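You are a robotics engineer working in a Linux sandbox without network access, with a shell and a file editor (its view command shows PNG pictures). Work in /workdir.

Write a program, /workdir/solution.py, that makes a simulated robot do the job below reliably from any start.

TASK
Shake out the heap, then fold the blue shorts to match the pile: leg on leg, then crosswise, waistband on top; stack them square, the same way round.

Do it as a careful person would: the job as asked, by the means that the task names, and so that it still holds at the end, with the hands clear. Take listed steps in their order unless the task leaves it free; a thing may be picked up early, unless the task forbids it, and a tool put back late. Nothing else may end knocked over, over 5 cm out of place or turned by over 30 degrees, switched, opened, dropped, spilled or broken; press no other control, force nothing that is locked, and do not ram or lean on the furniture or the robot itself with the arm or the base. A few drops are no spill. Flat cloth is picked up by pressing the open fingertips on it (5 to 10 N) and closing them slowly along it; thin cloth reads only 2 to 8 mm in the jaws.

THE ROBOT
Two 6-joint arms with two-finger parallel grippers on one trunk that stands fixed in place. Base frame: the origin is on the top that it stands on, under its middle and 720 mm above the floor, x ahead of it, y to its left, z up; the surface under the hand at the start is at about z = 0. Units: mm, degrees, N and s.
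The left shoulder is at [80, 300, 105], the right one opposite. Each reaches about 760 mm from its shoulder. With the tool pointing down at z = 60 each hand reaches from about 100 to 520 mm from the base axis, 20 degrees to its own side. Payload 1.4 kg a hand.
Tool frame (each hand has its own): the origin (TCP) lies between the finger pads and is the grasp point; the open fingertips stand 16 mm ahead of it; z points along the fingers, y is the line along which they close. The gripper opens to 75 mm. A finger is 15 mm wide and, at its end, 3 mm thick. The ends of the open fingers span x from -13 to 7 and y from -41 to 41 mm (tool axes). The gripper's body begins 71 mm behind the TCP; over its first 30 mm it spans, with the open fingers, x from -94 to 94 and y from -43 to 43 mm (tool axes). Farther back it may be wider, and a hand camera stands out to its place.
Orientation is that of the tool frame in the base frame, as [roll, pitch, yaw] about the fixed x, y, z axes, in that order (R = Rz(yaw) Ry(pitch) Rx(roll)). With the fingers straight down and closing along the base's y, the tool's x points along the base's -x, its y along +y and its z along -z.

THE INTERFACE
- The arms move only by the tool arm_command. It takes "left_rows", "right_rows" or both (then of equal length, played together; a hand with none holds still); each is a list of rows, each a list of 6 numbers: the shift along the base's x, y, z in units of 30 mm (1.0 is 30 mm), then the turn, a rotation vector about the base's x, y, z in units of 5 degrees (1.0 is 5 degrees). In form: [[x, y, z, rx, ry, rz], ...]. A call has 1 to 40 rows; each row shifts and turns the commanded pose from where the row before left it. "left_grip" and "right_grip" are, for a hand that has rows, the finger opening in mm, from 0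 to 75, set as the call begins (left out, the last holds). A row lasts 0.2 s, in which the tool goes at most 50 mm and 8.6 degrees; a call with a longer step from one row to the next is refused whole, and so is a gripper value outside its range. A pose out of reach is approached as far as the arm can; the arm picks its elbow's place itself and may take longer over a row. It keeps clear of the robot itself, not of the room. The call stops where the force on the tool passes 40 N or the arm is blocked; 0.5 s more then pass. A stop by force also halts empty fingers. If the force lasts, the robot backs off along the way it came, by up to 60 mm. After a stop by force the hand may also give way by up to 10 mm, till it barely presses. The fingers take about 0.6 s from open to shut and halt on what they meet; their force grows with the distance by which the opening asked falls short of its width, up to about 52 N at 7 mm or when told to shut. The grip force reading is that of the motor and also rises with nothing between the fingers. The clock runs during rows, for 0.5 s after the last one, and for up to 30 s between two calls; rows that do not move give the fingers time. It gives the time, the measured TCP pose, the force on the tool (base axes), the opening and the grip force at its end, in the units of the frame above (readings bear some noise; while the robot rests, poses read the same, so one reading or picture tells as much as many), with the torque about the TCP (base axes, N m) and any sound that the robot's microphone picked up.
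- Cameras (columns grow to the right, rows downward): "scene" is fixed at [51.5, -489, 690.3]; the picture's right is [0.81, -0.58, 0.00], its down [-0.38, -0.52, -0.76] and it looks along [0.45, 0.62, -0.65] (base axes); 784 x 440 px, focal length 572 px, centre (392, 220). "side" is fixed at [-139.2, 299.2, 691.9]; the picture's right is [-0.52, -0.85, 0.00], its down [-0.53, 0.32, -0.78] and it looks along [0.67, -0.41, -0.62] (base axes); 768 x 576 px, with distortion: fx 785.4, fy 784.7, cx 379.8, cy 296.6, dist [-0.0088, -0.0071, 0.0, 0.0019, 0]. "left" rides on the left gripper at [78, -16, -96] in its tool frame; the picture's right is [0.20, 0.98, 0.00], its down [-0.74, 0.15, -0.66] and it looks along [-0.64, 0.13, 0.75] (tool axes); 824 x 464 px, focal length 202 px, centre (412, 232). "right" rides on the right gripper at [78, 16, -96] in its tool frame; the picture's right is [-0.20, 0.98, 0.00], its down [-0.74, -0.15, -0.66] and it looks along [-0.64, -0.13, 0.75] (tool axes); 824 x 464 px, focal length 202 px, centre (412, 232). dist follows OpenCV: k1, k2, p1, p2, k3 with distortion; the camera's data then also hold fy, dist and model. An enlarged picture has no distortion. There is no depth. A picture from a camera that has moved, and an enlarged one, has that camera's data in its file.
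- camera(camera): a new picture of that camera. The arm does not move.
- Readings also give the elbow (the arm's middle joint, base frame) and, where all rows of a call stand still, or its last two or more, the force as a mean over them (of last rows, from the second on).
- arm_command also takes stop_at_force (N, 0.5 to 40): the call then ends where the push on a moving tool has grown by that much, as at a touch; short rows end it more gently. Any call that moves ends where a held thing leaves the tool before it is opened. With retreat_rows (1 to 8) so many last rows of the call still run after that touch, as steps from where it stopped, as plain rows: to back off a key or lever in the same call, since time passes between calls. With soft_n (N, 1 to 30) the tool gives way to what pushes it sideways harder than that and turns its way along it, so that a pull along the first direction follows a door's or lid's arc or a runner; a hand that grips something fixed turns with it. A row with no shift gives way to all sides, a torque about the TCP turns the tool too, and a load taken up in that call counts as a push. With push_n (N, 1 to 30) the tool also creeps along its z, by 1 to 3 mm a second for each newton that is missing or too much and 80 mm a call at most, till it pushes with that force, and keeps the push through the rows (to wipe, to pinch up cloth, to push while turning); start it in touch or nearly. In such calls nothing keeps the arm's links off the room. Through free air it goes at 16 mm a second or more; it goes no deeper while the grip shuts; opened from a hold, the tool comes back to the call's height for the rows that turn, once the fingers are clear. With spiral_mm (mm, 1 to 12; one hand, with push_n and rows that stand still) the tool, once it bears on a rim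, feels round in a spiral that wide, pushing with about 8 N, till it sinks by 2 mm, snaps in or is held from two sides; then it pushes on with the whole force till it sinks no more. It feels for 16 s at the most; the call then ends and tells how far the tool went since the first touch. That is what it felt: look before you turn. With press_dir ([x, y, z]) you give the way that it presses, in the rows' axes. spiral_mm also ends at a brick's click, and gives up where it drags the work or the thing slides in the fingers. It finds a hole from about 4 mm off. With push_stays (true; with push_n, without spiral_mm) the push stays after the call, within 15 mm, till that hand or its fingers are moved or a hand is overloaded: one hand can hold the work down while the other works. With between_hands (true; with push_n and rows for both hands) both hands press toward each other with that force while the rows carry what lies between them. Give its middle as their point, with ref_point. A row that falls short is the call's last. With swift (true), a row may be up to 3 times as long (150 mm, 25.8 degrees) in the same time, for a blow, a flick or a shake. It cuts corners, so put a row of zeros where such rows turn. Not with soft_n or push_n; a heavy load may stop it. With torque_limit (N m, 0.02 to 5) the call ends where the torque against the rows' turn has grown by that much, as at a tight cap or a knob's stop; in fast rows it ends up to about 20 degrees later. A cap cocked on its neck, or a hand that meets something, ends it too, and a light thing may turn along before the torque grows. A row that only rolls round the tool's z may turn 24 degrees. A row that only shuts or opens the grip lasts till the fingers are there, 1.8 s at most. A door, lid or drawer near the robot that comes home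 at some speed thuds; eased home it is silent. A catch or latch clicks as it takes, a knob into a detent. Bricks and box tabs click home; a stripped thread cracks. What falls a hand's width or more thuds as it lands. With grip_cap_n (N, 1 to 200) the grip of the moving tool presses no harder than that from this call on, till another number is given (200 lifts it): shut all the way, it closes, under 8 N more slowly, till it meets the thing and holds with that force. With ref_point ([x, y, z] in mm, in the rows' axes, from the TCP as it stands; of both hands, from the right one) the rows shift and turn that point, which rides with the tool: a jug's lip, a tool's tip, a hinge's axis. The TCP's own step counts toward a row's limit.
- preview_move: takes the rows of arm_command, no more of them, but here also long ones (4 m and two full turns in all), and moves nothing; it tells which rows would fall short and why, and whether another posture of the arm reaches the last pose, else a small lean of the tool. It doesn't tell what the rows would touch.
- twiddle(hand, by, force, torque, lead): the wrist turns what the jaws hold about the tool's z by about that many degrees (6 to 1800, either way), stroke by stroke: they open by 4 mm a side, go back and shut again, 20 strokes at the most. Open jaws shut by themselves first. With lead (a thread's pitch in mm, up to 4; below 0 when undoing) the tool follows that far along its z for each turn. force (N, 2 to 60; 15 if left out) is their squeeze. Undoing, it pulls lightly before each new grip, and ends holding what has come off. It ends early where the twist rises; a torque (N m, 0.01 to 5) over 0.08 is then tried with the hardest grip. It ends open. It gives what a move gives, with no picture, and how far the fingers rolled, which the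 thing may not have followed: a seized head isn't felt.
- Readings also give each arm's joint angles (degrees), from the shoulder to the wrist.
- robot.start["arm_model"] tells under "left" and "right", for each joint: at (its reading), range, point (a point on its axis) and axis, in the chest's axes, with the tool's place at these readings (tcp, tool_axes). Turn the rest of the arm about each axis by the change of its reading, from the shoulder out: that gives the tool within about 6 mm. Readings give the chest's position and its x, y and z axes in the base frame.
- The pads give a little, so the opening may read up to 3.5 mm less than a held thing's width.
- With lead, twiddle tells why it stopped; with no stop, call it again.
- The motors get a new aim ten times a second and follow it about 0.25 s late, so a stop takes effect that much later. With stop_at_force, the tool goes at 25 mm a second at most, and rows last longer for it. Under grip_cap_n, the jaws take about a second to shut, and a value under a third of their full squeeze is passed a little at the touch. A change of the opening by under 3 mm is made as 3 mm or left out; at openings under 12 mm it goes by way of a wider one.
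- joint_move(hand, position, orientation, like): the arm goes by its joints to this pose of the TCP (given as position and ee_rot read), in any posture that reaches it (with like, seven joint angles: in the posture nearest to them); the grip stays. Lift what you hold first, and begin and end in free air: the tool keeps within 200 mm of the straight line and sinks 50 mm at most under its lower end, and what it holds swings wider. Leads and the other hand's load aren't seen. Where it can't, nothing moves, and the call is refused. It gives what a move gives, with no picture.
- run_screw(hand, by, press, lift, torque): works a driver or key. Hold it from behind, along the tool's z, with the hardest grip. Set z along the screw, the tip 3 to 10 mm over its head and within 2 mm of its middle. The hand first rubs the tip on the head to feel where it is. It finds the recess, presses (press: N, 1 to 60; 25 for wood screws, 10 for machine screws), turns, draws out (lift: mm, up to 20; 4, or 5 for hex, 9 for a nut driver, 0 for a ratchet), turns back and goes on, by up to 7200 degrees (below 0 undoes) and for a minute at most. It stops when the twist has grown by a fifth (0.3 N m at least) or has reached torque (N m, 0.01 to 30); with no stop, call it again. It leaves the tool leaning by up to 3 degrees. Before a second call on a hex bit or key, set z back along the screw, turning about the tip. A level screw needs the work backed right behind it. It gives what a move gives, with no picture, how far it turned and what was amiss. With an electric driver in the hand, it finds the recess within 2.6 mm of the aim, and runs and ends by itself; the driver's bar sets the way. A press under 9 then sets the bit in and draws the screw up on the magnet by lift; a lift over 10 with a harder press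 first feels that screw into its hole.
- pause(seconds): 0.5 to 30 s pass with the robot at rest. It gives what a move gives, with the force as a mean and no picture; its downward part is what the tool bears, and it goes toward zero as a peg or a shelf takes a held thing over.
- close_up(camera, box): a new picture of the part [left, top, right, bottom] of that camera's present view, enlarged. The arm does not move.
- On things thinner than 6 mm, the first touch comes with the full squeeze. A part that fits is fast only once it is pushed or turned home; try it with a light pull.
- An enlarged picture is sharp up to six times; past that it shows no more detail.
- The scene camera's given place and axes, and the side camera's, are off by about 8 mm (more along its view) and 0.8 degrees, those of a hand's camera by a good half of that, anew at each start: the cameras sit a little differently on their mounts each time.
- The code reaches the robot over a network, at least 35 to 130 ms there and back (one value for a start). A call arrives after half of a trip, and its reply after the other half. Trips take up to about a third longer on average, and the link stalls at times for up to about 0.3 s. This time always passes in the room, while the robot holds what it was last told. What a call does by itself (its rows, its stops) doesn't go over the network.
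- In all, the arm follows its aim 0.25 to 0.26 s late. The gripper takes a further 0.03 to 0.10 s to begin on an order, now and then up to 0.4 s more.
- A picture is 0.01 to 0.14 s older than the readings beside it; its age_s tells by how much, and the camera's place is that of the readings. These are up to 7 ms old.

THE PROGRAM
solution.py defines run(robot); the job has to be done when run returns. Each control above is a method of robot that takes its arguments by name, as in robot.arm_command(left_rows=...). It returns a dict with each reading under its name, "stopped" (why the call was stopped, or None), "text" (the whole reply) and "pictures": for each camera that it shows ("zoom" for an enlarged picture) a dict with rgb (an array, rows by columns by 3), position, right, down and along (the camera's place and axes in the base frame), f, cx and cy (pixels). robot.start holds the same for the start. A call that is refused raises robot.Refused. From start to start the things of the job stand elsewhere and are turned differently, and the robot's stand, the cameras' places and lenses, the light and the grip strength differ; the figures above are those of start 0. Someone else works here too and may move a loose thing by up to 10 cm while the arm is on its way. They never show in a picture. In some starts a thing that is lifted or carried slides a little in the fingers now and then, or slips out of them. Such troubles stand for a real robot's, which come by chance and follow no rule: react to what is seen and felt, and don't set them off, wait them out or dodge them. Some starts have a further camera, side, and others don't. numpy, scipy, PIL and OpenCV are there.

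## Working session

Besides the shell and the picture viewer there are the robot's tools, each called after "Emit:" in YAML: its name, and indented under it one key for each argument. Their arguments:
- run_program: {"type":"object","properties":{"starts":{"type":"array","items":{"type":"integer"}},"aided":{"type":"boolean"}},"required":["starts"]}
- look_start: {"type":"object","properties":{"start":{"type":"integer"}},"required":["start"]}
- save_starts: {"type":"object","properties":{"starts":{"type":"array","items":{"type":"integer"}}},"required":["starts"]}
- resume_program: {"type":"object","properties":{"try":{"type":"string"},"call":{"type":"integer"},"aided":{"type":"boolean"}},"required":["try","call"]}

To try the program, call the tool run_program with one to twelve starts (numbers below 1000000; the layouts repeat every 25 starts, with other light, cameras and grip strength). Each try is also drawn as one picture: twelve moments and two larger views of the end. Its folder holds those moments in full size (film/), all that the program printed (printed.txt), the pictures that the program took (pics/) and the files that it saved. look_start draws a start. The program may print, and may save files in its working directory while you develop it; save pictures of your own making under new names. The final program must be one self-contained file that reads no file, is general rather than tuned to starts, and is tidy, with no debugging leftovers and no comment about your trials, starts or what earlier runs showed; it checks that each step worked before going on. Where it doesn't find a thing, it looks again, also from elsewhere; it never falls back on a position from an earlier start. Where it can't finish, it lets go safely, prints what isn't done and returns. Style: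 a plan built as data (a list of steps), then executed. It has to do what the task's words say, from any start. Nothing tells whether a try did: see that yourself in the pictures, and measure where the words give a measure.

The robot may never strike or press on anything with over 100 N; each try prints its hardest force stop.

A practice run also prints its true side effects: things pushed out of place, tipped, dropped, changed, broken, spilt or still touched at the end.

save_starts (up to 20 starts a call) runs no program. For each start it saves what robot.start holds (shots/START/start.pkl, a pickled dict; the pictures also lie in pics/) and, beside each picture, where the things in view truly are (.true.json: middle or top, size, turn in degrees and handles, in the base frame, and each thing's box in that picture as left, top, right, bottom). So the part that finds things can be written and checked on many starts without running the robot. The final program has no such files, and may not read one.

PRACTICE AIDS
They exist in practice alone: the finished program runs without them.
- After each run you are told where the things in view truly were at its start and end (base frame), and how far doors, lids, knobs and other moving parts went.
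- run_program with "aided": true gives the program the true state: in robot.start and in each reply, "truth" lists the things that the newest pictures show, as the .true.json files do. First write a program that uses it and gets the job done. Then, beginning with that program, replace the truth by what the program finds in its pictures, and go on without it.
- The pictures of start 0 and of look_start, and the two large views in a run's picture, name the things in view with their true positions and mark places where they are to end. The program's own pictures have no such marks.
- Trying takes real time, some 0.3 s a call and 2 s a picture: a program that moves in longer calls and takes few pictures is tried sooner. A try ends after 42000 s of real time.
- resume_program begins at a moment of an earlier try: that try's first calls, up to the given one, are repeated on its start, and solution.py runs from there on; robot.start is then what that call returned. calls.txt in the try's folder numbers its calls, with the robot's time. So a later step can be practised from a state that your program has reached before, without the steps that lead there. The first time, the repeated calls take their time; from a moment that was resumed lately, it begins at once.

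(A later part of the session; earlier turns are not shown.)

View /workdir/view/a.jpg

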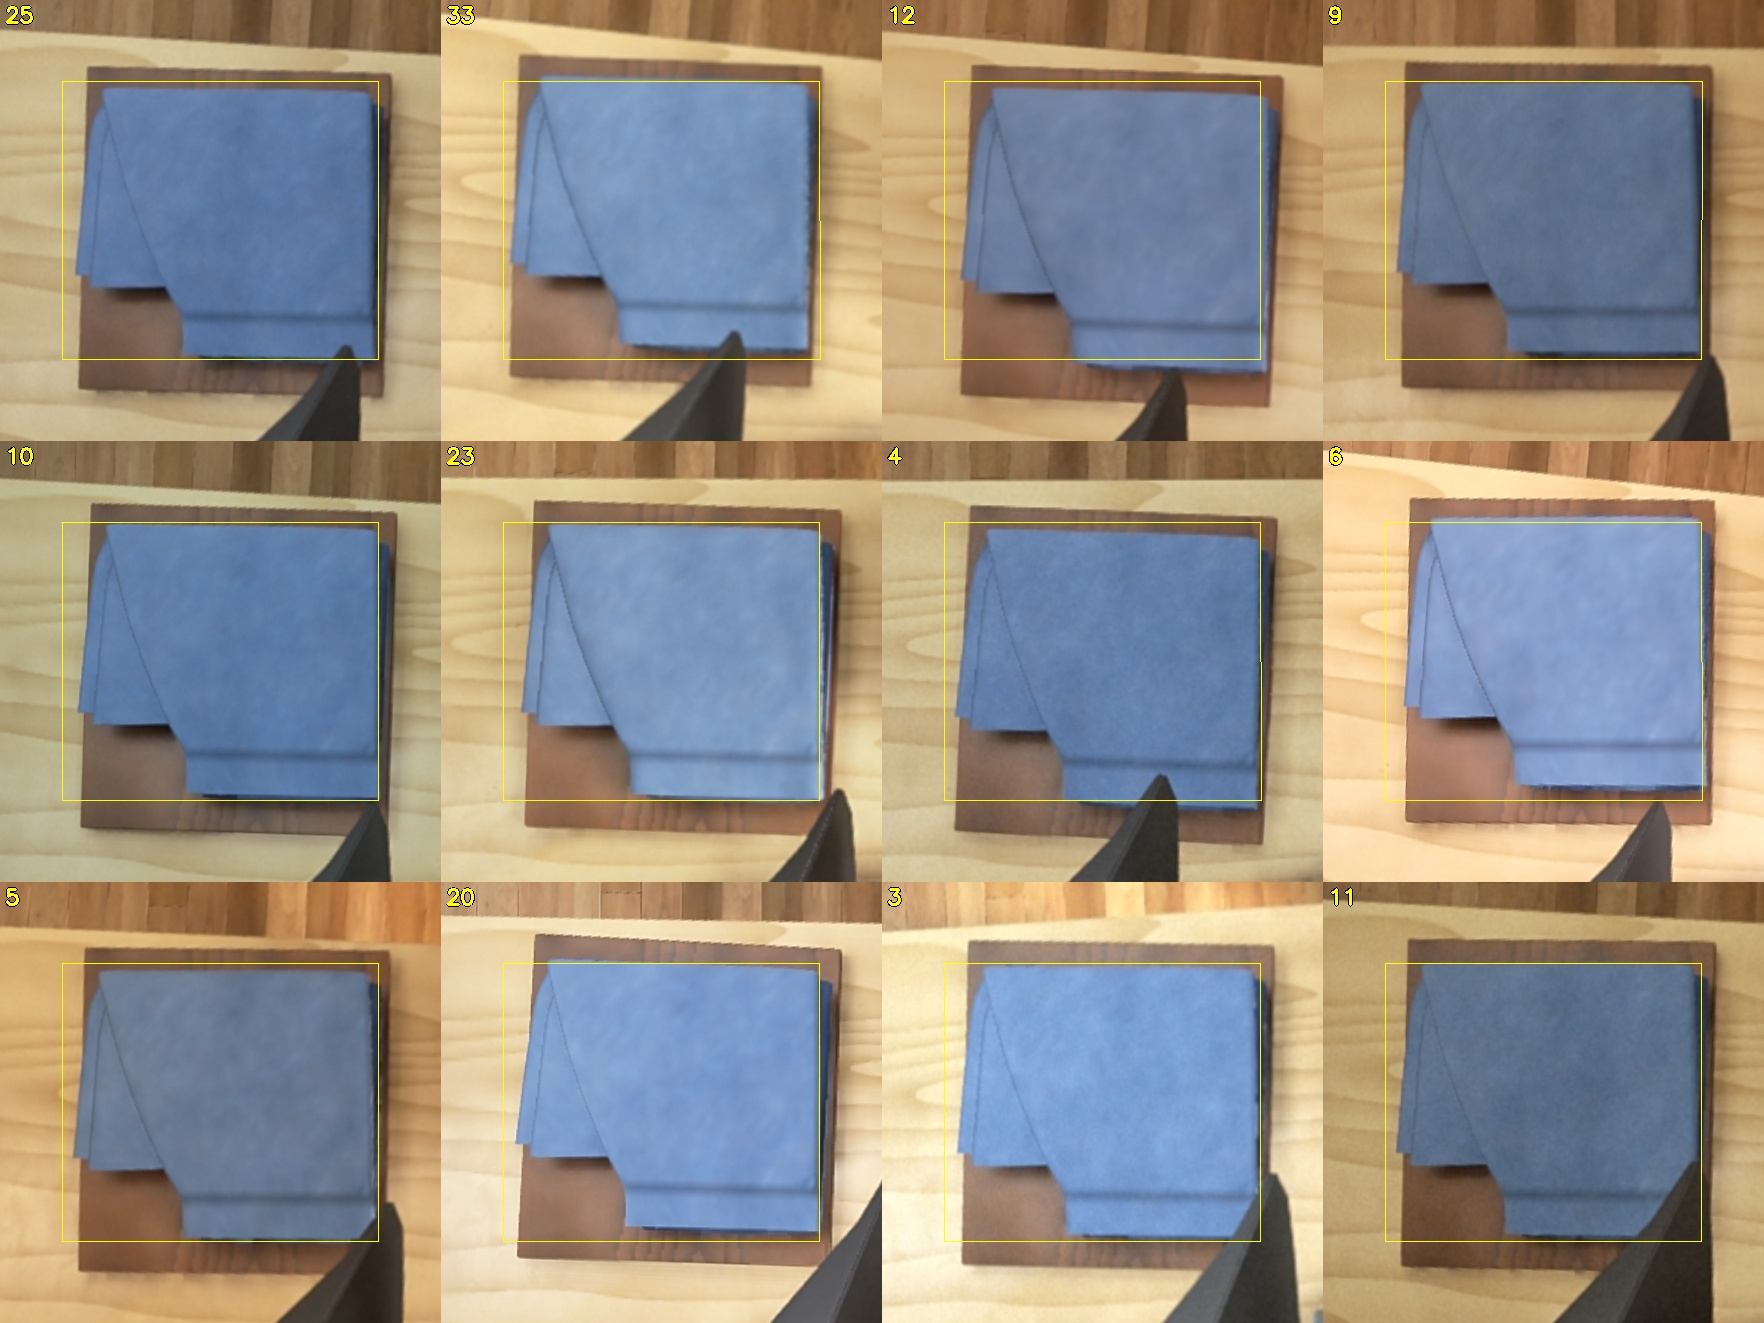

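```bash
cd /workdir && ls . src dev runs | head -150 && cat src/a_head.py src/b_arms.py
```

```text
.:
dev
pics
runs
shots
solution.py
src
start0
view

dev:
__pycache__
cal1.py
cal2.py
core.py
data.py
exp.py
kin.py
looksearch.py
m.py
m2.py
mock.py
rig.py
sheet.py
spy.py
survey.py
survey2.py
t.py
tops.py
vis.py

runs:
003_start0
004_start13
004_start22
004_start25
005_start15
005_start25
006_start10
006_start12
006_start14
006_start15
006_start16
006_start20
006_start25
006_start3
006_start30
006_start33
006_start5
006_start9
007_start10
008_start23
009_start0
009_start1
009_start2
010_start10
010_start11
010_start12
010_start20
010_start23
010_start25
010_start3
010_start33
010_start4
010_start5
010_start6
010_start9

src:
a_head.py
b_arms.py
c_pics.py
d_cal.py
"""Shake out a heap of shorts, fold them like those on the pile and stack them there.

Lengths are in mm and angles in degrees, in the robot's base frame. Hands are numbered:
0 is the left one and 1 the right one.
"""
import itertools
import re
from dataclasses import dataclass, replace

import cv2
import numpy as np
from scipy.spatial.distance import cdist
from scipy.spatial.transform import Rotation

HANDS = ("left", "right")
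UP = np.array([0.0, 0.0, 1.0])


class Trouble(Exception):
    """A step did not work."""


def unit(v):
    v = np.asarray(v, float)
    return v / np.maximum(np.linalg.norm(v, axis=-1, keepdims=True), 1e-9)


def norm(v):
    return np.linalg.norm(v, axis=-1)


def wrap(angle):
    return (angle + 180) % 360 - 180


def heading(v):
    return np.degrees(np.arctan2(v[..., 1], v[..., 0]))


def along(angle):
    return np.stack([np.cos(np.radians(angle)), np.sin(np.radians(angle))], -1)


def at(point, z):
    return np.array([point[0], point[1], z], float)


def spin(axis, angle):
    """Rotation matrices about the x (0), y (1) or z (2) axis."""
    c, s = np.cos(np.radians(angle)), np.sin(np.radians(angle))
    i, j = (axis + 1) % 3, (axis + 2) % 3
    turn = np.zeros(np.shape(angle) + (3, 3))
    turn[..., axis, axis] = 1
    turn[..., i, i] = turn[..., j, j] = c
    turn[..., j, i], turn[..., i, j] = s, -s
    return turn


# ---------------------------------------------------------------------------- the arms' geometry

BASES = np.array([[60.0, 300.0, 105.0], [60.0, -300.0, 105.0]])
JOINT_LOW = np.array([-145.0, -84.0, 30.0, -85.0, -85.0, -115.0])
JOINT_HIGH = np.array([145.0, 114.0, 170.0, 85.0, 85.0, 115.0])
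JOINT_SPRING = np.radians([50.0, 50.0, 50.0, 7.0, 7.0, 7.0]) * 1000  # N mm a degree
FINGERTIP = 16.0
# Balls that wrap an arm: twelve along its links, then those of the hand in tool axes.
HAND_BALLS = np.array([[[-40, 30, -75], [-40, -30, -75], [-25, 30, -35], [-25, -30, -35],
                        [0, 30, 5], [0, -30, 5], [25, -8 * side, -90], [78, -16 * side, -96],
                        [-75, 0, -90]] for side in (1, -1)], float)
BALL_RADII = np.array([45, 45, 35, 35, 45, 35, 35, 35, 40, 35, 35, 35,
                       35, 35, 20, 20, 10, 10, 12, 22, 20], float)


def skeleton(q):
    """Fingertip places, tool axes and ball centres for joint angles of shape (..., 2, 6)."""
    axes = spin(2, q[..., 0])
    shoulder = BASES + 20 * axes[..., 0]
    elbow = shoulder + 264 * (axes @ spin(1, q[..., 1]))[..., 2]
    wrist = elbow + 252.25 * (axes @ spin(1, q[..., 1] + q[..., 2] - 13.76))[..., 2]
    axes = axes @ spin(1, q[..., 1:4].sum(-1))
    knuckle = wrist + 74 * axes[..., 2]
    motor = knuckle - 50 * axes[..., 0]
    axes = axes @ spin(0, q[..., 4]) @ spin(2, q[..., 5])
    tcp = knuckle + 166.2 * axes[..., 2] + 43.95 * axes[..., 0]
    links = [0 * tcp + BASES - 70 * UP]
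    links += [shoulder + (elbow - shoulder) * t for t in (0, 1 / 3, 2 / 3)]
    links += [elbow + (wrist - elbow) * t for t in (0, 0.25, 0.5, 0.75, 1)]
    links += [knuckle, motor, knuckle + 50 * axes[..., 2]]
    hand = tcp[..., None, :] + HAND_BALLS @ np.swapaxes(axes, -1, -2)
    return tcp + FINGERTIP * axes[..., 2], axes, np.concatenate([np.stack(links, -2), hand], -2)


def facing(axes):
    """The way a hand faces, away from its camera, once it is swung to point straight down."""
    return np.degrees(np.arctan2(-axes[..., 1, 0] - axes[..., 0, 1],
                                 axes[..., 1, 1] - axes[..., 0, 0]))


@dataclass
class Aim:
    """A place for the fingertips, and how the hand should stand there as far as it can."""
    point: np.ndarray
    yaw: float             # the way it faces; the jaws close across that
    level: float = 0.0     # 1 where both fingertips have to be equally high
    lean: tuple = (0, 0)   # the level part of the way that the fingers point


class Planner:
    """Finds joint angles for both arms that keep clear of the robot, the table and the pile."""

    def __init__(self):
        self.bumps = []  # (middle, radius, height) of what stands on the table

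    def misfit(self, q, aims, near):
        """What is wrong with postures (n, 2, 6): the faults, and what is only less good."""
        tips, axes, balls = skeleton(q)
        apart = norm(balls[:, 0, 3:, None] - balls[:, 1, None, 3:])
        apart -= BALL_RADII[3:, None] + BALL_RADII[3:]
        own = norm(balls[:, :, 9:, None] - balls[:, :, None, :4])
        own -= BALL_RADII[9:, None] + BALL_RADII[:4]
        pole = norm(balls[..., :2]) - BALL_RADII
        body = balls[:, :, -2:]
        height = body[..., 2] - BALL_RADII[-2:]
        for middle, radius, top in self.bumps:
            height = height - top * np.clip((radius + 60 - norm(body[..., :2] - middle)) / 60, 0, 1)
        hinges = [JOINT_LOW - q, q - JOINT_HIGH, 0.3 * (38 - apart.min(1)),
                  0.3 * (38 - apart.min(2)), 0.3 * (38 - own.min(3)), 0.3 * (90 - pole),
                  0.5 * (16 - height)]
        faults = [np.maximum(h, 0).reshape(len(q), -1) for h in hinges]
        wishes = []
        for h in (0, 1):
            aim = aims.get(h)
            wishes.append((q[:, h] - near[h]) * (0.01 if aim else 0.1))
            if aim:
                faults += [tips[:, h] - aim.point, 40 * aim.level * axes[:, h, 2:, 1]]
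                wishes += [2.5 * (axes[:, h, :, 2] - unit(at(aim.lean, -1))),
                           3.0 * (along(facing(axes[:, h])) - along(aim.yaw))]
        return np.hstack(faults), np.hstack(wishes)

    def solve(self, q, aims, near=None, rounds=8):
        """The best posture for the aims, from q on; a hand with no aim stays at near."""
        near = q if near is None else near
        probes = np.vstack([np.zeros(12), 0.02 * np.eye(12)]).reshape(13, 2, 6)
        for _ in range(rounds):
            r = np.hstack(self.misfit(q + probes, aims, near))
            slope = (r[1:] - r[0]) / 0.02
            steps = [np.linalg.solve(slope @ slope.T + d * np.eye(12), -slope @ r[0])
                     for d in (0.001, 0.005, 0.03, 0.3, 5.0)]
            trials = q + np.reshape(steps, (-1, 2, 6))
            mend = np.linalg.solve(slope @ slope.T + 0.3 * np.eye(12), slope)
            mended = trials - (np.hstack(self.misfit(trials, aims, near)) @ mend.T).reshape(-1, 2, 6)
            trials = np.concatenate([trials, mended, [q]])
            costs = (np.hstack(self.misfit(trials, aims, near)) ** 2).sum(1)
            q = trials[costs.argmin()]
            if costs[-1] - costs.min() < 0.003:
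                break
        return q

    def cost(self, q, aims):
        faults, wishes = self.misfit(q[None], aims, q)
        return (faults ** 2).sum(), (wishes ** 2).sum()

    def afresh(self, q, aims):
        """Like solve, but whatever way the aimed hands stand now."""
        guess = q.copy()
        for h, aim in aims.items():
            out = aim.point - BASES[h]
            far = np.clip(norm(out[:2]), 200, 600)
            roll = np.clip(wrap(heading(out) - aim.yaw), -110, 110)
            guess[h] = [heading(out), far / 6 - 25, 130 - far / 7, 70, 0, roll]
        return self.solve(guess, aims, rounds=25)


# ---------------------------------------------------------------------------- moving the arms

def eased(length, step):
    """Fractions of a way, one for each row, that start and end gently."""
    count = int(np.ceil(1.3 * length / step)) + 1
    t = np.arange(1, count + 1) / count
    return 0.4 * t + 0.6 * t * t * (3 - 2 * t)


class Arms:
    """Plays joint paths as rows, and makes up for the give in the joints."""

    def __init__(self, robot):
        self.robot, self.reading, self.planner = robot, robot.start, Planner()
        self.q = self.measured()      # where the arms are meant to be
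        self.bias = np.zeros((2, 6))  # what is added to that in the commands

    def measured(self):
        angles = np.array([self.reading[name + "_joint angles"] for name in HANDS])
        angles = np.delete(angles, 2, axis=1) - [0, 0, 0, 0, 90, 0]
        return angles * [[-1, 1, 1, 1, -1, -1], [1, 1, 1, 1, 1, 1]]

    def tips(self):
        return skeleton(self.measured())[0]

    def holds(self, h):
        return 0.8 < self.reading[HANDS[h] + "_grip_width"] < 40

    def aim(self, h):
        tips, axes, _ = skeleton(self.q)
        return Aim(tips[h], facing(axes[h]))

    @staticmethod
    def rows(path):
        tips, axes, _ = skeleton(np.array(path))
        shifts = np.diff(tips - FINGERTIP * axes[..., 2], axis=0)
        turns = Rotation.from_matrix((axes[1:] @ np.swapaxes(axes[:-1], -1, -2)).reshape(-1, 3, 3))
        return np.dstack([shifts / 30, turns.as_rotvec(degrees=True).reshape(-1, 2, 3) / 5])

    @staticmethod
    def size(rows):
        """How long rows are, 1 being the longest plain row."""
        return np.maximum(norm(rows[..., :3]) / 1.63, norm(rows[..., 3:]) / 1.68).max(-1)

    def play(self, path, grips=None, bias=None, swift=False, **options):
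        """Goes through the postures, one a row, while the bias fades to the one given."""
        bias = self.bias if bias is None else bias
        sent = [self.q + self.bias]
        for i, q in enumerate(path):
            q, last = q + self.bias + (bias - self.bias) * (i + 1) / len(path), sent[-1]
            parts = int(self.size(self.rows([last, q]))[0] / (2.7 if swift else 0.9)) + 1
            sent += [last + (q - last) * (k + 1) / parts for k in range(parts)]
        self.q, self.bias = path[-1], bias
        while len(sent) > 1:
            rows = self.rows(sent[:41])
            call = {name + "_rows": rows[:, h].tolist() for h, name in enumerate(HANDS)}
            call.update({HANDS[h] + "_grip": width for h, width in (grips or {}).items()})
            if self.size(rows).max() > 1:
                call["swift"] = True
            self.reading = self.robot.arm_command(**call, **options)
            if self.reading["stopped"]:
                self.q, self.bias = self.measured(), np.zeros((2, 6))
                raise Trouble(f"the arms were stopped ({self.reading['stopped']})")
            short = [int(n) for n in re.findall(r"row (\d+)", self.reading["text"])]
            sent = sent[max(1, min(short, default=len(rows))):]

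    def wait(self, rows=1, grips=None, **options):
        self.play([self.q] * rows, grips, **options)

    def travel(self, goal, grips=None, clear=130):
        """Takes empty hands to a posture, keeping the fingertips high on the way."""
        start = self.q
        fine = [start + (goal - start) * t for t in np.linspace(0, 1, 21)]
        ends = skeleton(np.array([start, goal]))[0]
        path = []
        for t in eased(self.size(self.rows(fine)).sum(), 2.0)[:-1]:
            q = start + (goal - start) * t
            tips, axes, _ = skeleton(q)
            least = np.minimum(clear, (ends[..., 2] + 1.5 * norm((tips - ends)[..., :2])).min(0))
            aims = {h: Aim(at(tips[h], least[h]), facing(axes[h]), lean=axes[h, :2, 2])
                    for h in (0, 1) if tips[h, 2] < least[h] - 1}
            path.append(self.planner.solve(q, aims))
        self.play(path + [goal], grips, np.zeros((2, 6)), swift=True)

    def route(self, stops, step, q=None):
        """Postures that take the fingertips straight from stop to stop, each {hand: Aim}."""
        q = near = self.q if q is None else q
        tips, axes, _ = skeleton(q)
        hands = list(stops[0])
        first = {h: replace(stops[0][h], point=tips[h], yaw=facing(axes[h])) for h in hands}
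        table = np.array([[np.r_[s[h].point, s[h].yaw, s[h].level, s[h].lean] for h in hands]
                          for s in [first] + stops])
        table[..., 3] = np.unwrap(table[..., 3], period=360, axis=0)
        legs = np.diff(table, axis=0)
        marks = np.r_[0, np.cumsum((norm(legs[..., :3]) + abs(legs[..., 3])).max(1) + 1e-6)]
        path = []
        for mark in eased(marks[-1], step) * marks[-1]:
            row = np.apply_along_axis(lambda v: np.interp(mark, marks, v), 0, table)
            aims = {h: Aim(v[:3], v[3], v[4] ** 4, v[5:]) for h, v in zip(hands, row)}
            near = np.array([q[h] if h in aims else near[h] for h in (0, 1)])
            q = self.planner.solve(q, aims, near)
            path.append(q)
        return path

    def carry(self, stops, step=40, grips=None, keep_bias=False):
        bias = self.bias.copy()
        if not keep_bias:
            bias[list(stops[0])] = 0
        self.play(self.route(stops, step), grips, bias, swift=step > 40)

    def settle(self, hands, within=2.5, tries=3):
        """Leads the commands on until the hands have got to where they are meant to be."""
        for _ in range(tries):
            lag = self.q - self.measured()
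            off = norm(self.tips() - skeleton(self.q)[0]) + abs(lag[:, 3:5]).max(1)
            late = [h for h in hands if off[h] > within + 1]
            if not late:
                return
            bias = self.bias.copy()
            bias[late] = np.clip(bias + lag, -6, 6)[late]
            self.play([self.q], bias=bias)

    def press(self, aims, force):
        """Sets the fingertips down, leading each joint on by what gives a push straight down."""
        path = self.route([aims], 15)
        nudged = path[-1] + np.eye(6)[:, None, :] * 0.1
        rise = (skeleton(nudged)[0] - skeleton(path[-1])[0])[..., 2].T / np.radians(0.1)
        bias = self.bias.copy()
        bias[list(aims)] -= (force * rise / JOINT_SPRING)[list(aims)]
        self.play(path + path[-1:], bias=bias)
```

```bash
cd /workdir && cat src/c_pics.py src/d_cal.py && cat dev/core.py
```

```text
# ---------------------------------------------------------------------------- pictures

def blueness(rgb):
    rgb = rgb.astype(np.float32) + 8
    return np.log(rgb[..., 2] / rgb[..., 0])


def disc(radius):
    size = 2 * int(round(radius)) + 1
    return cv2.getStructuringElement(cv2.MORPH_ELLIPSE, (size, size))


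def grown(mask, radius):
    """A mask grown by so many cells, or shrunk if they are fewer than none."""
    change = cv2.dilate if radius > 0 else cv2.erode
    return change(mask.astype(np.uint8), disc(abs(radius))) > 0


class Grid:
    """Square cells on the table around a middle; rows run along the heading given."""

    def __init__(self, middle, half, cell, angle=0.0):
        self.middle, self.cell = np.asarray(middle, float)[:2], cell
        self.axes = np.array([along(angle), along(angle + 90)])
        self.half = (np.ones(2) * half / cell).astype(int)
        self.shape = tuple(2 * self.half + 1)
        self.points = self.place(np.stack(np.indices(self.shape), -1))

    def place(self, cells):
        return self.middle + (cells - self.half) * self.cell @ self.axes

    def cells(self, points):
        return (np.asarray(points)[..., :2] - self.middle) @ self.axes.T / self.cell + self.half

    def raised(self, z):
        return np.dstack([self.points, np.zeros(self.shape) + z])

    def read(self, layer, points):
        cells = np.clip(np.rint(self.cells(points)).astype(int), 0, 2 * self.half)
        return layer[cells[..., 0], cells[..., 1]]

    def outlines(self, mask):
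        found, _ = cv2.findContours(mask.astype(np.uint8), cv2.RETR_EXTERNAL, cv2.CHAIN_APPROX_NONE)
        return [self.place(c[:, 0, ::-1]) for c in sorted(found, key=cv2.contourArea, reverse=True)]


class Picture:
    """A picture with its camera's place, axes (as columns) and lens."""

    def __init__(self, data, name):
        self.name, self.rgb = name, np.ascontiguousarray(data["rgb"], np.uint8)
        self.place = np.array(data["position"], float)
        self.axes = np.array([data["right"], data["down"], data["along"]], float).T
        self.focus = np.array([data["f"], data.get("fy", data["f"])], float)
        self.centre = np.array([data["cx"], data["cy"]], float)

    def pixels(self, points):
        seen = (points - self.place) @ self.axes
        return self.centre + self.focus * seen[..., :2] / np.maximum(seen[..., 2:], 1e-2)

    def rays(self, pixels):
        """Directions in the camera's own axes."""
        flat = (pixels - self.centre) / self.focus
        return unit(np.concatenate([flat, np.ones_like(flat[..., :1])], -1))

    def sample(self, points):
        """The colours in which points appear, and which of them are in the picture."""
        uv = self.pixels(points).astype(np.float32)
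        inside = ((uv >= 0) & (uv <= np.array(self.rgb.shape[1::-1]) - 1)).all(-1)
        return cv2.remap(self.rgb, uv, None, cv2.INTER_LINEAR, None, cv2.BORDER_REPLICATE), inside


# ---------------------------------------------------------------------------- truing the cameras

GRIPPER_OUTLINE = np.array([[345, 180], [480, 180], [625, 300], [560, 464], [265, 464], [200, 300]])


class Landmarks:
    """Features of a picture: as marks on the table top, and as directions into the room."""

    TABLE = Grid((250, -150), (550, 750), 2.0).raised(0)
    AROUND, ABOVE = np.meshgrid(np.arange(-180, 180, 0.25), np.radians(np.arange(-55, 35, 0.25)))
    ROOM = 1e6 * np.dstack([along(AROUND), np.tan(ABOVE)])

    def __init__(self, picture):
        self.picture, self.place, self.axes = picture, picture.place, picture.axes
        self.grey = cv2.GaussianBlur(np.log(picture.rgb @ np.float32([0.5, 0.3, 0.2]) + 20),
                                     (0, 0), 0.7)
        self.free = np.full(self.grey.shape, 255, np.uint8)
        if picture.name in HANDS:
            cv2.fillPoly(self.free, [GRIPPER_OUTLINE], 0)
        self.kinds = [self.find(self.TABLE), self.find(self.ROOM)]

    def find(self, points):
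        uv = self.picture.pixels(points).astype(np.float32)
        free = cv2.erode(cv2.remap(self.free, uv, None, cv2.INTER_NEAREST), np.ones((15, 15)))
        x, y, width, height = cv2.boundingRect(free)
        if min(width, height) < 30:
            return None
        uv, free = uv[y:y + height, x:x + width], free[y:y + height, x:x + width]
        flat = cv2.remap(self.grey, uv, None, cv2.INTER_LINEAR, None, cv2.BORDER_REPLICATE)
        flat -= cv2.GaussianBlur(flat, (0, 0), 12)
        flat /= np.sqrt(cv2.GaussianBlur(flat * flat, (0, 0), 12)) + 0.02
        flat = np.clip(128 + 60 * flat, 0, 255).astype(np.uint8)
        sift = cv2.SIFT_create(1200, contrastThreshold=0.02, edgeThreshold=12)
        keys = list({key.pt: key for key in sift.detect(flat, free)}.values())
        if len(keys) < 10:
            return None
        for key in keys:
            key.angle = 0
        keys, looks = sift.compute(flat, keys)
        spots = np.float32([key.pt for key in keys])
        rays = self.picture.rays(cv2.remap(uv, spots[None], None, cv2.INTER_LINEAR)[0])
        return spots + np.float32([x, y]), unit(np.sqrt(looks)).astype(np.float32), rays

    def shared(self, other, kind):
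        """Pairs of rays, one of each camera, that go to the same feature."""
        a, b = self.kinds[kind], other.kinds[kind]
        if a is None or b is None:
            return np.zeros((0, 2, 3))
        unlike = 2 - 2 * a[1] @ b[1].T
        unlike[cdist(a[0], b[0]) > (75, 100)[kind]] = 0.9
        match, (best, second) = unlike.argmin(1), np.partition(unlike, 1, axis=1)[:, :2].T
        good = (unlike.argmin(0)[match] == np.arange(len(match))) & (best < 0.6 * second)
        good = np.flatnonzero(good & (best < 0.2))
        good = good[np.argsort(best[good])[:80]]
        return np.stack([a[2][good], b[2][match[good]]], 1)


def true_up(loose, fixed=()):
    """Moves the cameras of the loose pictures a little, so that all pictures agree."""
    marks = [*loose, *fixed]
    pairs = [(i, j) for i in range(len(loose)) for j in range(i + 1, len(marks))]
    ties = []
    for kind in (0, 1):
        rays = [marks[i].shared(marks[j], kind) for i, j in pairs]
        ties.append((np.repeat(pairs, [len(r) for r in rays], axis=0), np.concatenate(rays)))
    doubt = np.array([[5.0] * 3 + [3.0] * 3 if m.picture.name in HANDS else [7.0] * 3 + [0.5] * 3
                      for m in loose])
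    read_places = np.array([m.place for m in loose] + [m.picture.place for m in fixed])
    read_axes = np.array([m.axes for m in loose] + [m.picture.axes for m in fixed])

    def cameras(x):
        moves = np.vstack([x.reshape(-1, 6) * doubt, np.zeros((len(fixed), 6))])
        turns = Rotation.from_rotvec(moves[:, 3:], degrees=True).as_matrix()
        return read_places + moves[:, :3], turns @ read_axes

    def gaps(x):
        places, axes = cameras(x)
        (eye, ray), (far_eye, far_ray) = [
            (places[who], np.einsum("nkij,nkj->nki", axes[who], rays)) for who, rays in ties]
        depth = -eye[..., 2] / np.minimum(ray[..., 2], -0.05)
        hits = (eye + ray * depth[..., None])[..., :2]
        planes = np.cross(far_eye[:, :1] - far_eye[:, 1:], far_ray)
        skew = (planes[:, 0] * far_ray[:, 1]).sum(1) / (norm(planes).mean(1) + 10)
        return np.vstack([(hits[:, 0] - hits[:, 1]) / (0.003 * norm(depth))[:, None],
                          np.outer(skew / 0.002, [1, 0])])

    x = np.zeros(doubt.size)
    for scale in (40, 30, 20, 15, 10, 7, 5, 3, 3, 2, 2, 1.5):
        gap = gaps(x)
        weight = 1 / (1 + (gap ** 2).sum(1, keepdims=True) / scale ** 2)
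        slope = np.array([((gaps(x + 1e-3 * e) - gap) * weight).ravel() / 1e-3
                          for e in np.eye(len(x))])
        x -= np.linalg.solve(slope @ slope.T + np.eye(len(x)), slope @ (gap * weight).ravel() + x)
    for mark, place, axes in zip(loose, *cameras(x)):
        mark.picture.place, mark.picture.axes = place, axes
    return [[int((norm(g) < 1.5)[(who == i).any(1)].sum()) for i in range(len(loose))] for g, (who, _) in zip(np.split(gaps(x), [len(ties[0][0])]), ties)]


import glob as _g
for _f in sorted(_g.glob('/workdir/src/*.py')): exec(compile(open(_f).read(),_f,'exec'))
```

```bash
cd /workdir && cat dev/exp.py solution.py dev/spy.py dev/mock.py
```

```text
from core import *
from spy import *
LOOKS=np.array([[[-24,-21,53,83,-4,-87],[-26,5,61,82,-54,93]],[[26,5,61,82,54,-93],[24,-21,53,83,4,87]],[[66,-17,90,83,36,-108],[-70,-10,80,83,-36,105]]],float)
PARK=np.array([[30,-10,80,80,0,0],[-30,-10,80,80,0,0]],float)
class Exp:
    def __init__(s,robot):
        s.r=Spy(robot); s.a=Arms(s.r); s.cap=None; s.force=7
        if 'folded shorts' in s.r.truth: s.know()
    def know(s):
        s.pile=np.array(s.r.truth['folded shorts']['centre'][:2]); s.a.planner.bumps=[(s.pile,180,45)]; s.far=s.pile[0]+210; s.mid=s.pile[1]+430
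    def shot(s,c): return Picture(s.r.camera(camera=c)['pictures'][c],c)
    def zoom(s,c,pts,p=None):
        p=p or s.shot(c); uv=p.pixels(np.array(pts,float)); H,W=p.rgb.shape[:2]; lo=np.clip(uv.min(0)-10,0,[W-40,H-40]); hi=np.clip(uv.max(0)+10,lo+40,[W,H])
        return Picture(s.r.close_up(camera=c,box=[int(v) for v in (*lo,*hi)])['pictures']['zoom'],c)
    def sh(s): return s.r.truth['blue shorts']
    def oc(s): return np.array(s.sh()['own_corners']+[s.sh()['neck']])
    def region(s):
        c=np.array(s.sh()['corners']); m=c.mean(0); return np.vstack([m+(c-m)*1.1,s.oc()])
    def look(s,k=0):
        s.a.travel(LOOKS[k],{0:75,1:75}); s.a.wait(1)
        for c in HANDS: p=s.shot(c); s.zoom(c,s.region(),p)
    def survey(s):
        for k in(2,1,0): s.look(k)
        s.shot('scene'); s.know()
    def tip(s,h,p,u):
        pic=s.shot(HANDS[h]); g=Grid(p,60,1,heading(u)); rgb,ok=pic.sample(g.raised(3)); b=blueness(cv2.GaussianBlur(rgb,(0,0),1)); B=blueness(pic.rgb); t=np.median(B[B<-.15])
        cloth=grown(grown((b>t+.5)&ok,-2),2); table=(b<t+.2)&ok&(rgb[...,0]>70); P=g.points[cloth&grown(table,4)]; P=P[norm(P-p)<30]
        if not len(P): log('tip none',p); return p
        q=P[((P-p)@u-.25*norm(P-p)).argmax()]; log('tip',h,p,'seen',q-p); return q
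    def pinch(s,spots,then=None,opening=60,z=0):
        """spots: hand -> (tip, outward, depth, jaw angle against across, servo, lean)"""
        a=s.a; pl=a.planner; best=None; base=np.array([a.q[h] if a.holds(h) else PARK[h] for h in(0,1)])
        keep={h:a.aim(h) for h in(0,1) if a.holds(h) and h not in spots}
        for flips in itertools.product((0,180),repeat=len(spots)):
            aims={h:Aim(at(v[0]-v[1]*v[2],z),wrap(heading(v[1])+v[3]+f),1,-v[1]*v[5]) for (h,v),f in zip(spots.items(),flips)}
            q=pl.solve(pl.afresh(base,aims),{**aims,**keep},base); c=pl.cost(q,aims); c=c[0]*5+c[1]+sum((q[h,5]/70)**2 for h in aims)
            if not best or c<best[0]: best=c,q,aims
        c,q,aims=best; log('pinch',round(c,1),q.round(),{h:round(v.yaw) for h,v in aims.items()})
        up=lambda d:{**keep,**{h:replace(v,point=v.point+UP*d) for h,v in aims.items()}}
        a.travel(pl.solve(q,up(45)),{h:opening for h in aims}); a.settle(aims,6,1)
        for h,v in spots.items():
            t=s.tip(h,v[0],v[1])
            if v[4]: aims[h].point=at(t-v[1]*v[2],z)
        a.carry([up(22)],25,keep_bias=True); a.settle(aims,3,2); log('lag',(a.q-a.measured())[list(aims)],'bias',a.bias[list(aims)])
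        a.press(aims,s.force); log('pressed',{h:a.tips()[h]-aims[h].point for h in aims})
        if s.cap: a.wait(1,{h:0 for h in aims},grip_cap_n=s.cap)
        else: a.wait(1,{h:0 for h in aims})
        for h in aims: s.shot(HANDS[h])
        a.carry([up(50)],30); return all(a.holds(h) for h in aims)
    def release(s,hs,up=70):
        a=s.a; a.wait(1,{h:55 for h in hs}); a.carry([{h:replace(a.aim(h),point=a.aim(h).point+UP*up) for h in hs}],40)
    def pair(s,mid,span,ang=90,rise=0):
        """both hands; ang is the heading from the right hand to the left one"""
        d=at(along(ang)*span/2,rise/2); return {0:Aim(np.array(mid)+d,s.yaw0[0]+ang),1:Aim(np.array(mid)-d,s.yaw0[1]+ang)}
    def shake(s,stop,n=3,d=(50,0,-90)):
        a=s.a; top=a.q; low=a.planner.solve(top,{h:replace(v,point=v.point+d) for h,v in stop.items()},rounds=15)
        a.play([low,low,top,top]*n,swift=True)
import sys; sys.path.insert(0,'/workdir/dev')
from exp import *
STARTS=[25,33,12,9,10,23,4,6,5,20,3,11]
def run(robot):
    v=STARTS.index(start_no()); e=Exp(robot); a=e.a; e.survey(); e.cap=[None,50][v%2]; kind=v//2
    oc=e.oc(); turn=heading(oc[2]-oc[3])-heading(np.array([56,140.])); T=lambda p:oc[3,:2]+spin(2,turn)[:2,:2]@(np.array(p)-[314,117])
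    W=(T([300,112]),along(turn+180),16,0,True,.3); lobe=(T([313,203]),along(turn+165),14,0,True,.4)
    def spread(span):
        e.yaw0=[np.clip(wrap(a.aim(h).yaw),-60,60)-90 for h in(0,1)]
        t=a.tips(); m=t.mean(0); top=e.pair([430,e.mid,570],span)
        a.carry([e.pair(at(m,300),(span+norm(t[0]-t[1]))/2),top],70); e.shake(top); log('span',norm(a.tips()[0]-a.tips()[1])); e.shot('scene'); e.shot('left'); e.shot('right')
        a.carry([e.pair([e.far-30,e.mid,520],span-15)],60); a.carry([e.pair([e.far-170,e.mid,170],span-15),e.pair([300,e.mid,50],span-15),e.pair([200,e.mid,12],span-25)],[40,70][v%2])
        e.release((0,1)); e.look(); e.shot('scene')
    def corner(i,jaw=0):
        oc=e.oc()[:,:2]; u=unit(unit(oc[i]-oc[4])+unit(oc[i]-oc[3-i])); return (oc[i]+u*15,u,18,jaw,True,0)
    def lobe_now():
        oc=e.oc()[:,:2]; R=spin(2,heading(oc[2]-oc[4])-heading(np.array([-37,52.])))[:2,:2]; return (oc[2]+R@[-57,-54],R@along(165),14,0,True,.4)
    if kind==0:
        if not e.pinch({1:W},opening=50): return
        g=a.aim(1); a.carry([{1:replace(g,point=g.point+[-40,-110,0])}]); a.travel(np.array([LOOKS[0][0],a.q[1]])); p=e.shot('left'); e.zoom('left',e.region(),p)
        e.pinch({0:lobe_now()},opening=55); spread(330)
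    elif kind==1:
        if not e.pinch({0:lobe},opening=55): return
        g=a.aim(0); a.carry([{0:replace(g,point=g.point+[-30,80,0])}]); a.travel(np.array([a.q[0],LOOKS[1][1]])); p=e.shot('right'); e.zoom('right',e.region(),p)
        e.pinch({1:(e.oc()[3,:2]+W[1]*15,)+W[1:]},opening=50); spread(330)
    else:
        if not e.pinch({1:W},opening=50): return
        g=a.aim(1); top={1:Aim(np.array([400,20,620.]),30)}
        a.carry([{1:replace(g,point=g.point+[-30,-30,150])},top],70); e.shake(top)
        a.travel(np.array([[50,-25,80,70,25,-100],a.q[1]])); box=[[x,y,z] for x in(250,550) for y in(-80,120) for z in(0,640)]
        e.zoom('left',box); e.shot('scene')
        a.travel(np.array([[25,-22,56,83,25,106],a.q[1]])); e.zoom('left',box)
        way={2:[[480,250,480],[330,20,170],[170,-90,30]],3:[[560,100,520],[400,50,170],[170,-20,30]],4:[[330,260,500],[330,60,170],[200,-110,30]],5:[[430,160,420],[330,-20,250],[230,-100,150]]}[kind]
        a.travel(np.array([LOOKS[2][0],a.q[1]])); a.carry([{1:Aim(np.array(p,float),40)} for p in way],60); p=e.shot('left'); e.zoom('left',e.region(),p); e.shot('scene')
        c=corner(2); e.pinch({0:c[:4]+(False,0)},opening=50); spread(380)
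    jaw=[0,45,-45][v%3]
    if not e.pinch({0:corner(2,jaw),1:corner(3,-jaw)}): return
    spread(385)
    # waist corner on waist corner
    oc=e.oc(); c=corner(2,45)
    if not e.pinch({0:c}): return
    g=a.aim(0); arc=[{0:Aim(at(oc[2]+(oc[3]-oc[2])*(1-np.cos(t))/2,12+110*np.sin(t)),g.yaw)} for t in np.linspace(0,np.pi,7)[1:]]
    a.carry(arc,50); a.settle([0],4,1); e.release([0]); e.look(); oc=e.oc()[:,:2]; u=unit(oc[4]-oc[3]); n=along(heading(u)+90)
    if not e.pinch({0:(oc[4]+n*10,unit(u+n),25,45,True,0),1:((oc[2]+oc[3])/2+unit(n-u)*15,unit(n-u),25,-45,True,0)},opening=65): return
    e.yaw0=[a.aim(h).yaw-90 for h in(0,1)]; top=e.pair([430,e.mid,570],175,90,-40)
    a.carry([e.pair([330,e.mid-40,300],170,90,-40),top],70); e.shake(top,2); log('span',norm(a.tips()[0]-a.tips()[1])); e.shot('scene'); e.shot('left'); e.shot('right')
    a.carry([e.pair([e.far-60,e.mid-50,520],175,90,-40)],60); a.carry([e.pair([e.far-170,e.mid-50,170],175,90,-40),e.pair([300,e.mid-50,50],175,80),e.pair([160,e.mid-50,12],170,77)],50)
    e.release((0,1)); e.look(); e.shot('scene')
import time,pickle,os,numpy as np,builtins
np.set_printoptions(suppress=True,precision=1,linewidth=200)
def log(*a):
    with open('log.txt','a') as f: builtins.print(*a,file=f)
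def start_no():
    try: return int(os.getcwd().split('start')[-1].split('_')[0])
    except ValueError: return int(os.environ.get('START',0))
class Spy:
    """logs every call; keeps the newest truth"""
    def __init__(s,robot):
        s.r=robot; s.start=robot.start; s.Refused=robot.Refused; s.n=0; s.t0=time.time(); s.truth={}; s.keep(robot.start); s.c0=time.process_time(); s.rec=open('calls.pkl','wb'); s.dump('start',{},robot.start)
    def dump(s,name,kw,r): pickle.dump((s.n,name,kw,{k:v for k,v in r.items() if k!='pictures'}),s.rec); s.rec.flush()
    def keep(s,r):
        for t in r.get('truth') or []:
            if not(t['name']=='folded shorts' and t['centre'][2]<25): s.truth[t['name']]=t
    def __getattr__(s,name):
        def call(**kw):
            cpu=time.process_time()-s.c0
            r=getattr(s.r,name)(**kw); s.n+=1; s.keep(r); s.dump(name,kw,r)
            head=f"#{s.n} t={r.get('time_s')} real={time.time()-s.t0:.0f} cpu={cpu:.2f}"
            if name in('camera','close_up'):
                log(head,name,*kw.values(),*[(np.array(t['own_corners']+[t['neck']]).astype(int).tolist(),t['lies_open'],t['top_z']) for t in r.get('truth') or [] if t['name']=='blue shorts' and 'neck' in t])
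            else:
                extra=[l for l in r['text'].split('\n') if l and not l.startswith(('time_s','left_','right_','chest','left joints','right joints'))]
                log(head,len(kw.get('left_rows',[])),{k:v for k,v in kw.items() if 'rows' not in k} or '',*[f"{h[0].upper()}{np.array(r[h+'_position']).round()} F{np.array(r[h+'_wrist_force']).round()} w{r[h+'_grip_width']}" for h in('left','right')],'STOP '+str(r['stopped']) if r['stopped'] else '',*extra)
            s.c0=time.process_time()
            return r
        return call
import sys,os,pickle,json,glob,numpy as np; sys.path.insert(0,'/workdir/dev')
from kin import Kin,Rot
import core
class Refused(Exception): pass
class Mock:
    Refused=Refused
    def __init__(s,n):
        s.start=pickle.load(open(f'/workdir/shots/{n}/start.pkl','rb')); s.k={h:Kin(h) for h in core.HANDS}; s.t=0; s.w={h:75 for h in core.HANDS}
        s.p={h:(np.array(s.start[h+'_position']),Rot.from_euler('xyz',s.start[h+'_ee_rot'],degrees=True).as_matrix()) for h in core.HANDS}
        s.truth=s.start['truth']=sum([json.load(open(f))['things'] for f in glob.glob(f'/workdir/shots/{n}/pics/*.true.json')],[]); s.pl=core.Planner()
    def q(s): return np.array([s.k[h].ik(*s.p[h]) for h in core.HANDS])
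    def reading(s,text=''):
        r=dict(time_s=round(s.t,1),stopped=None,text=text)
        for h,q,sg in zip(core.HANDS,s.q(),(-1,1)):
            r.update({h+'_position':list(s.p[h][0]),h+'_wrist_force':[0,0,0],h+'_grip_width':s.w[h],h+'_joint angles':[sg*q[0],q[1],0,q[2],q[3],90+sg*q[4],sg*q[5]]})
        return r
    def arm_command(s,**kw):
        worst=0; jump=0; assert len(kw['left_rows'])<=40
        for rows in zip(kw['left_rows'],kw['right_rows']):
            q0=s.q()
            for h,row in zip(core.HANDS,np.array(rows)):
                f=3 if kw.get('swift') else 1; assert np.linalg.norm(row[:3])*30<=50*f and np.linalg.norm(row[3:])*5<=8.6*f
                s.p[h]=(s.p[h][0]+row[:3]*30,Rot.from_rotvec(row[3:]*5,degrees=True).as_matrix()@s.p[h][1]); s.w[h]=max(4,kw.get(h+'_grip',s.w[h]))
            s.t+=.2; worst=max(worst,s.pl.cost(s.q(),{})[0]); jump=max(jump,abs(s.q()-q0).max())
        s.t+=.6
        return s.reading(f'fault {worst:.1f} jump {jump:.0f} q {s.q().round().astype(int).tolist()}')
    def camera(s,camera):
        p=dict(s.start['pictures'][camera])
        if camera in core.HANDS:
            R0=Rot.from_euler('xyz',s.start[camera+'_ee_rot'],degrees=True).as_matrix(); P,R=s.p[camera]; D=R@R0.T
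            p['position']=P+D@(np.array(p['position'])-s.start[camera+'_position'])
            for k in('right','down','along'): p[k]=D@p[k]
        return dict(pictures={camera:p},truth=s.truth)
    def close_up(s,camera,box): return dict(pictures={'zoom':s.camera(camera)['pictures'][camera]},truth=s.truth)
if __name__=='__main__':
    os.environ['START']=sys.argv[1]; os.makedirs('/tmp/mock',exist_ok=True); os.chdir('/tmp/mock'); open('log.txt','w')
    sys.path.insert(0,'/workdir'); import solution; solution.run(Mock(int(sys.argv[1])%25))
```

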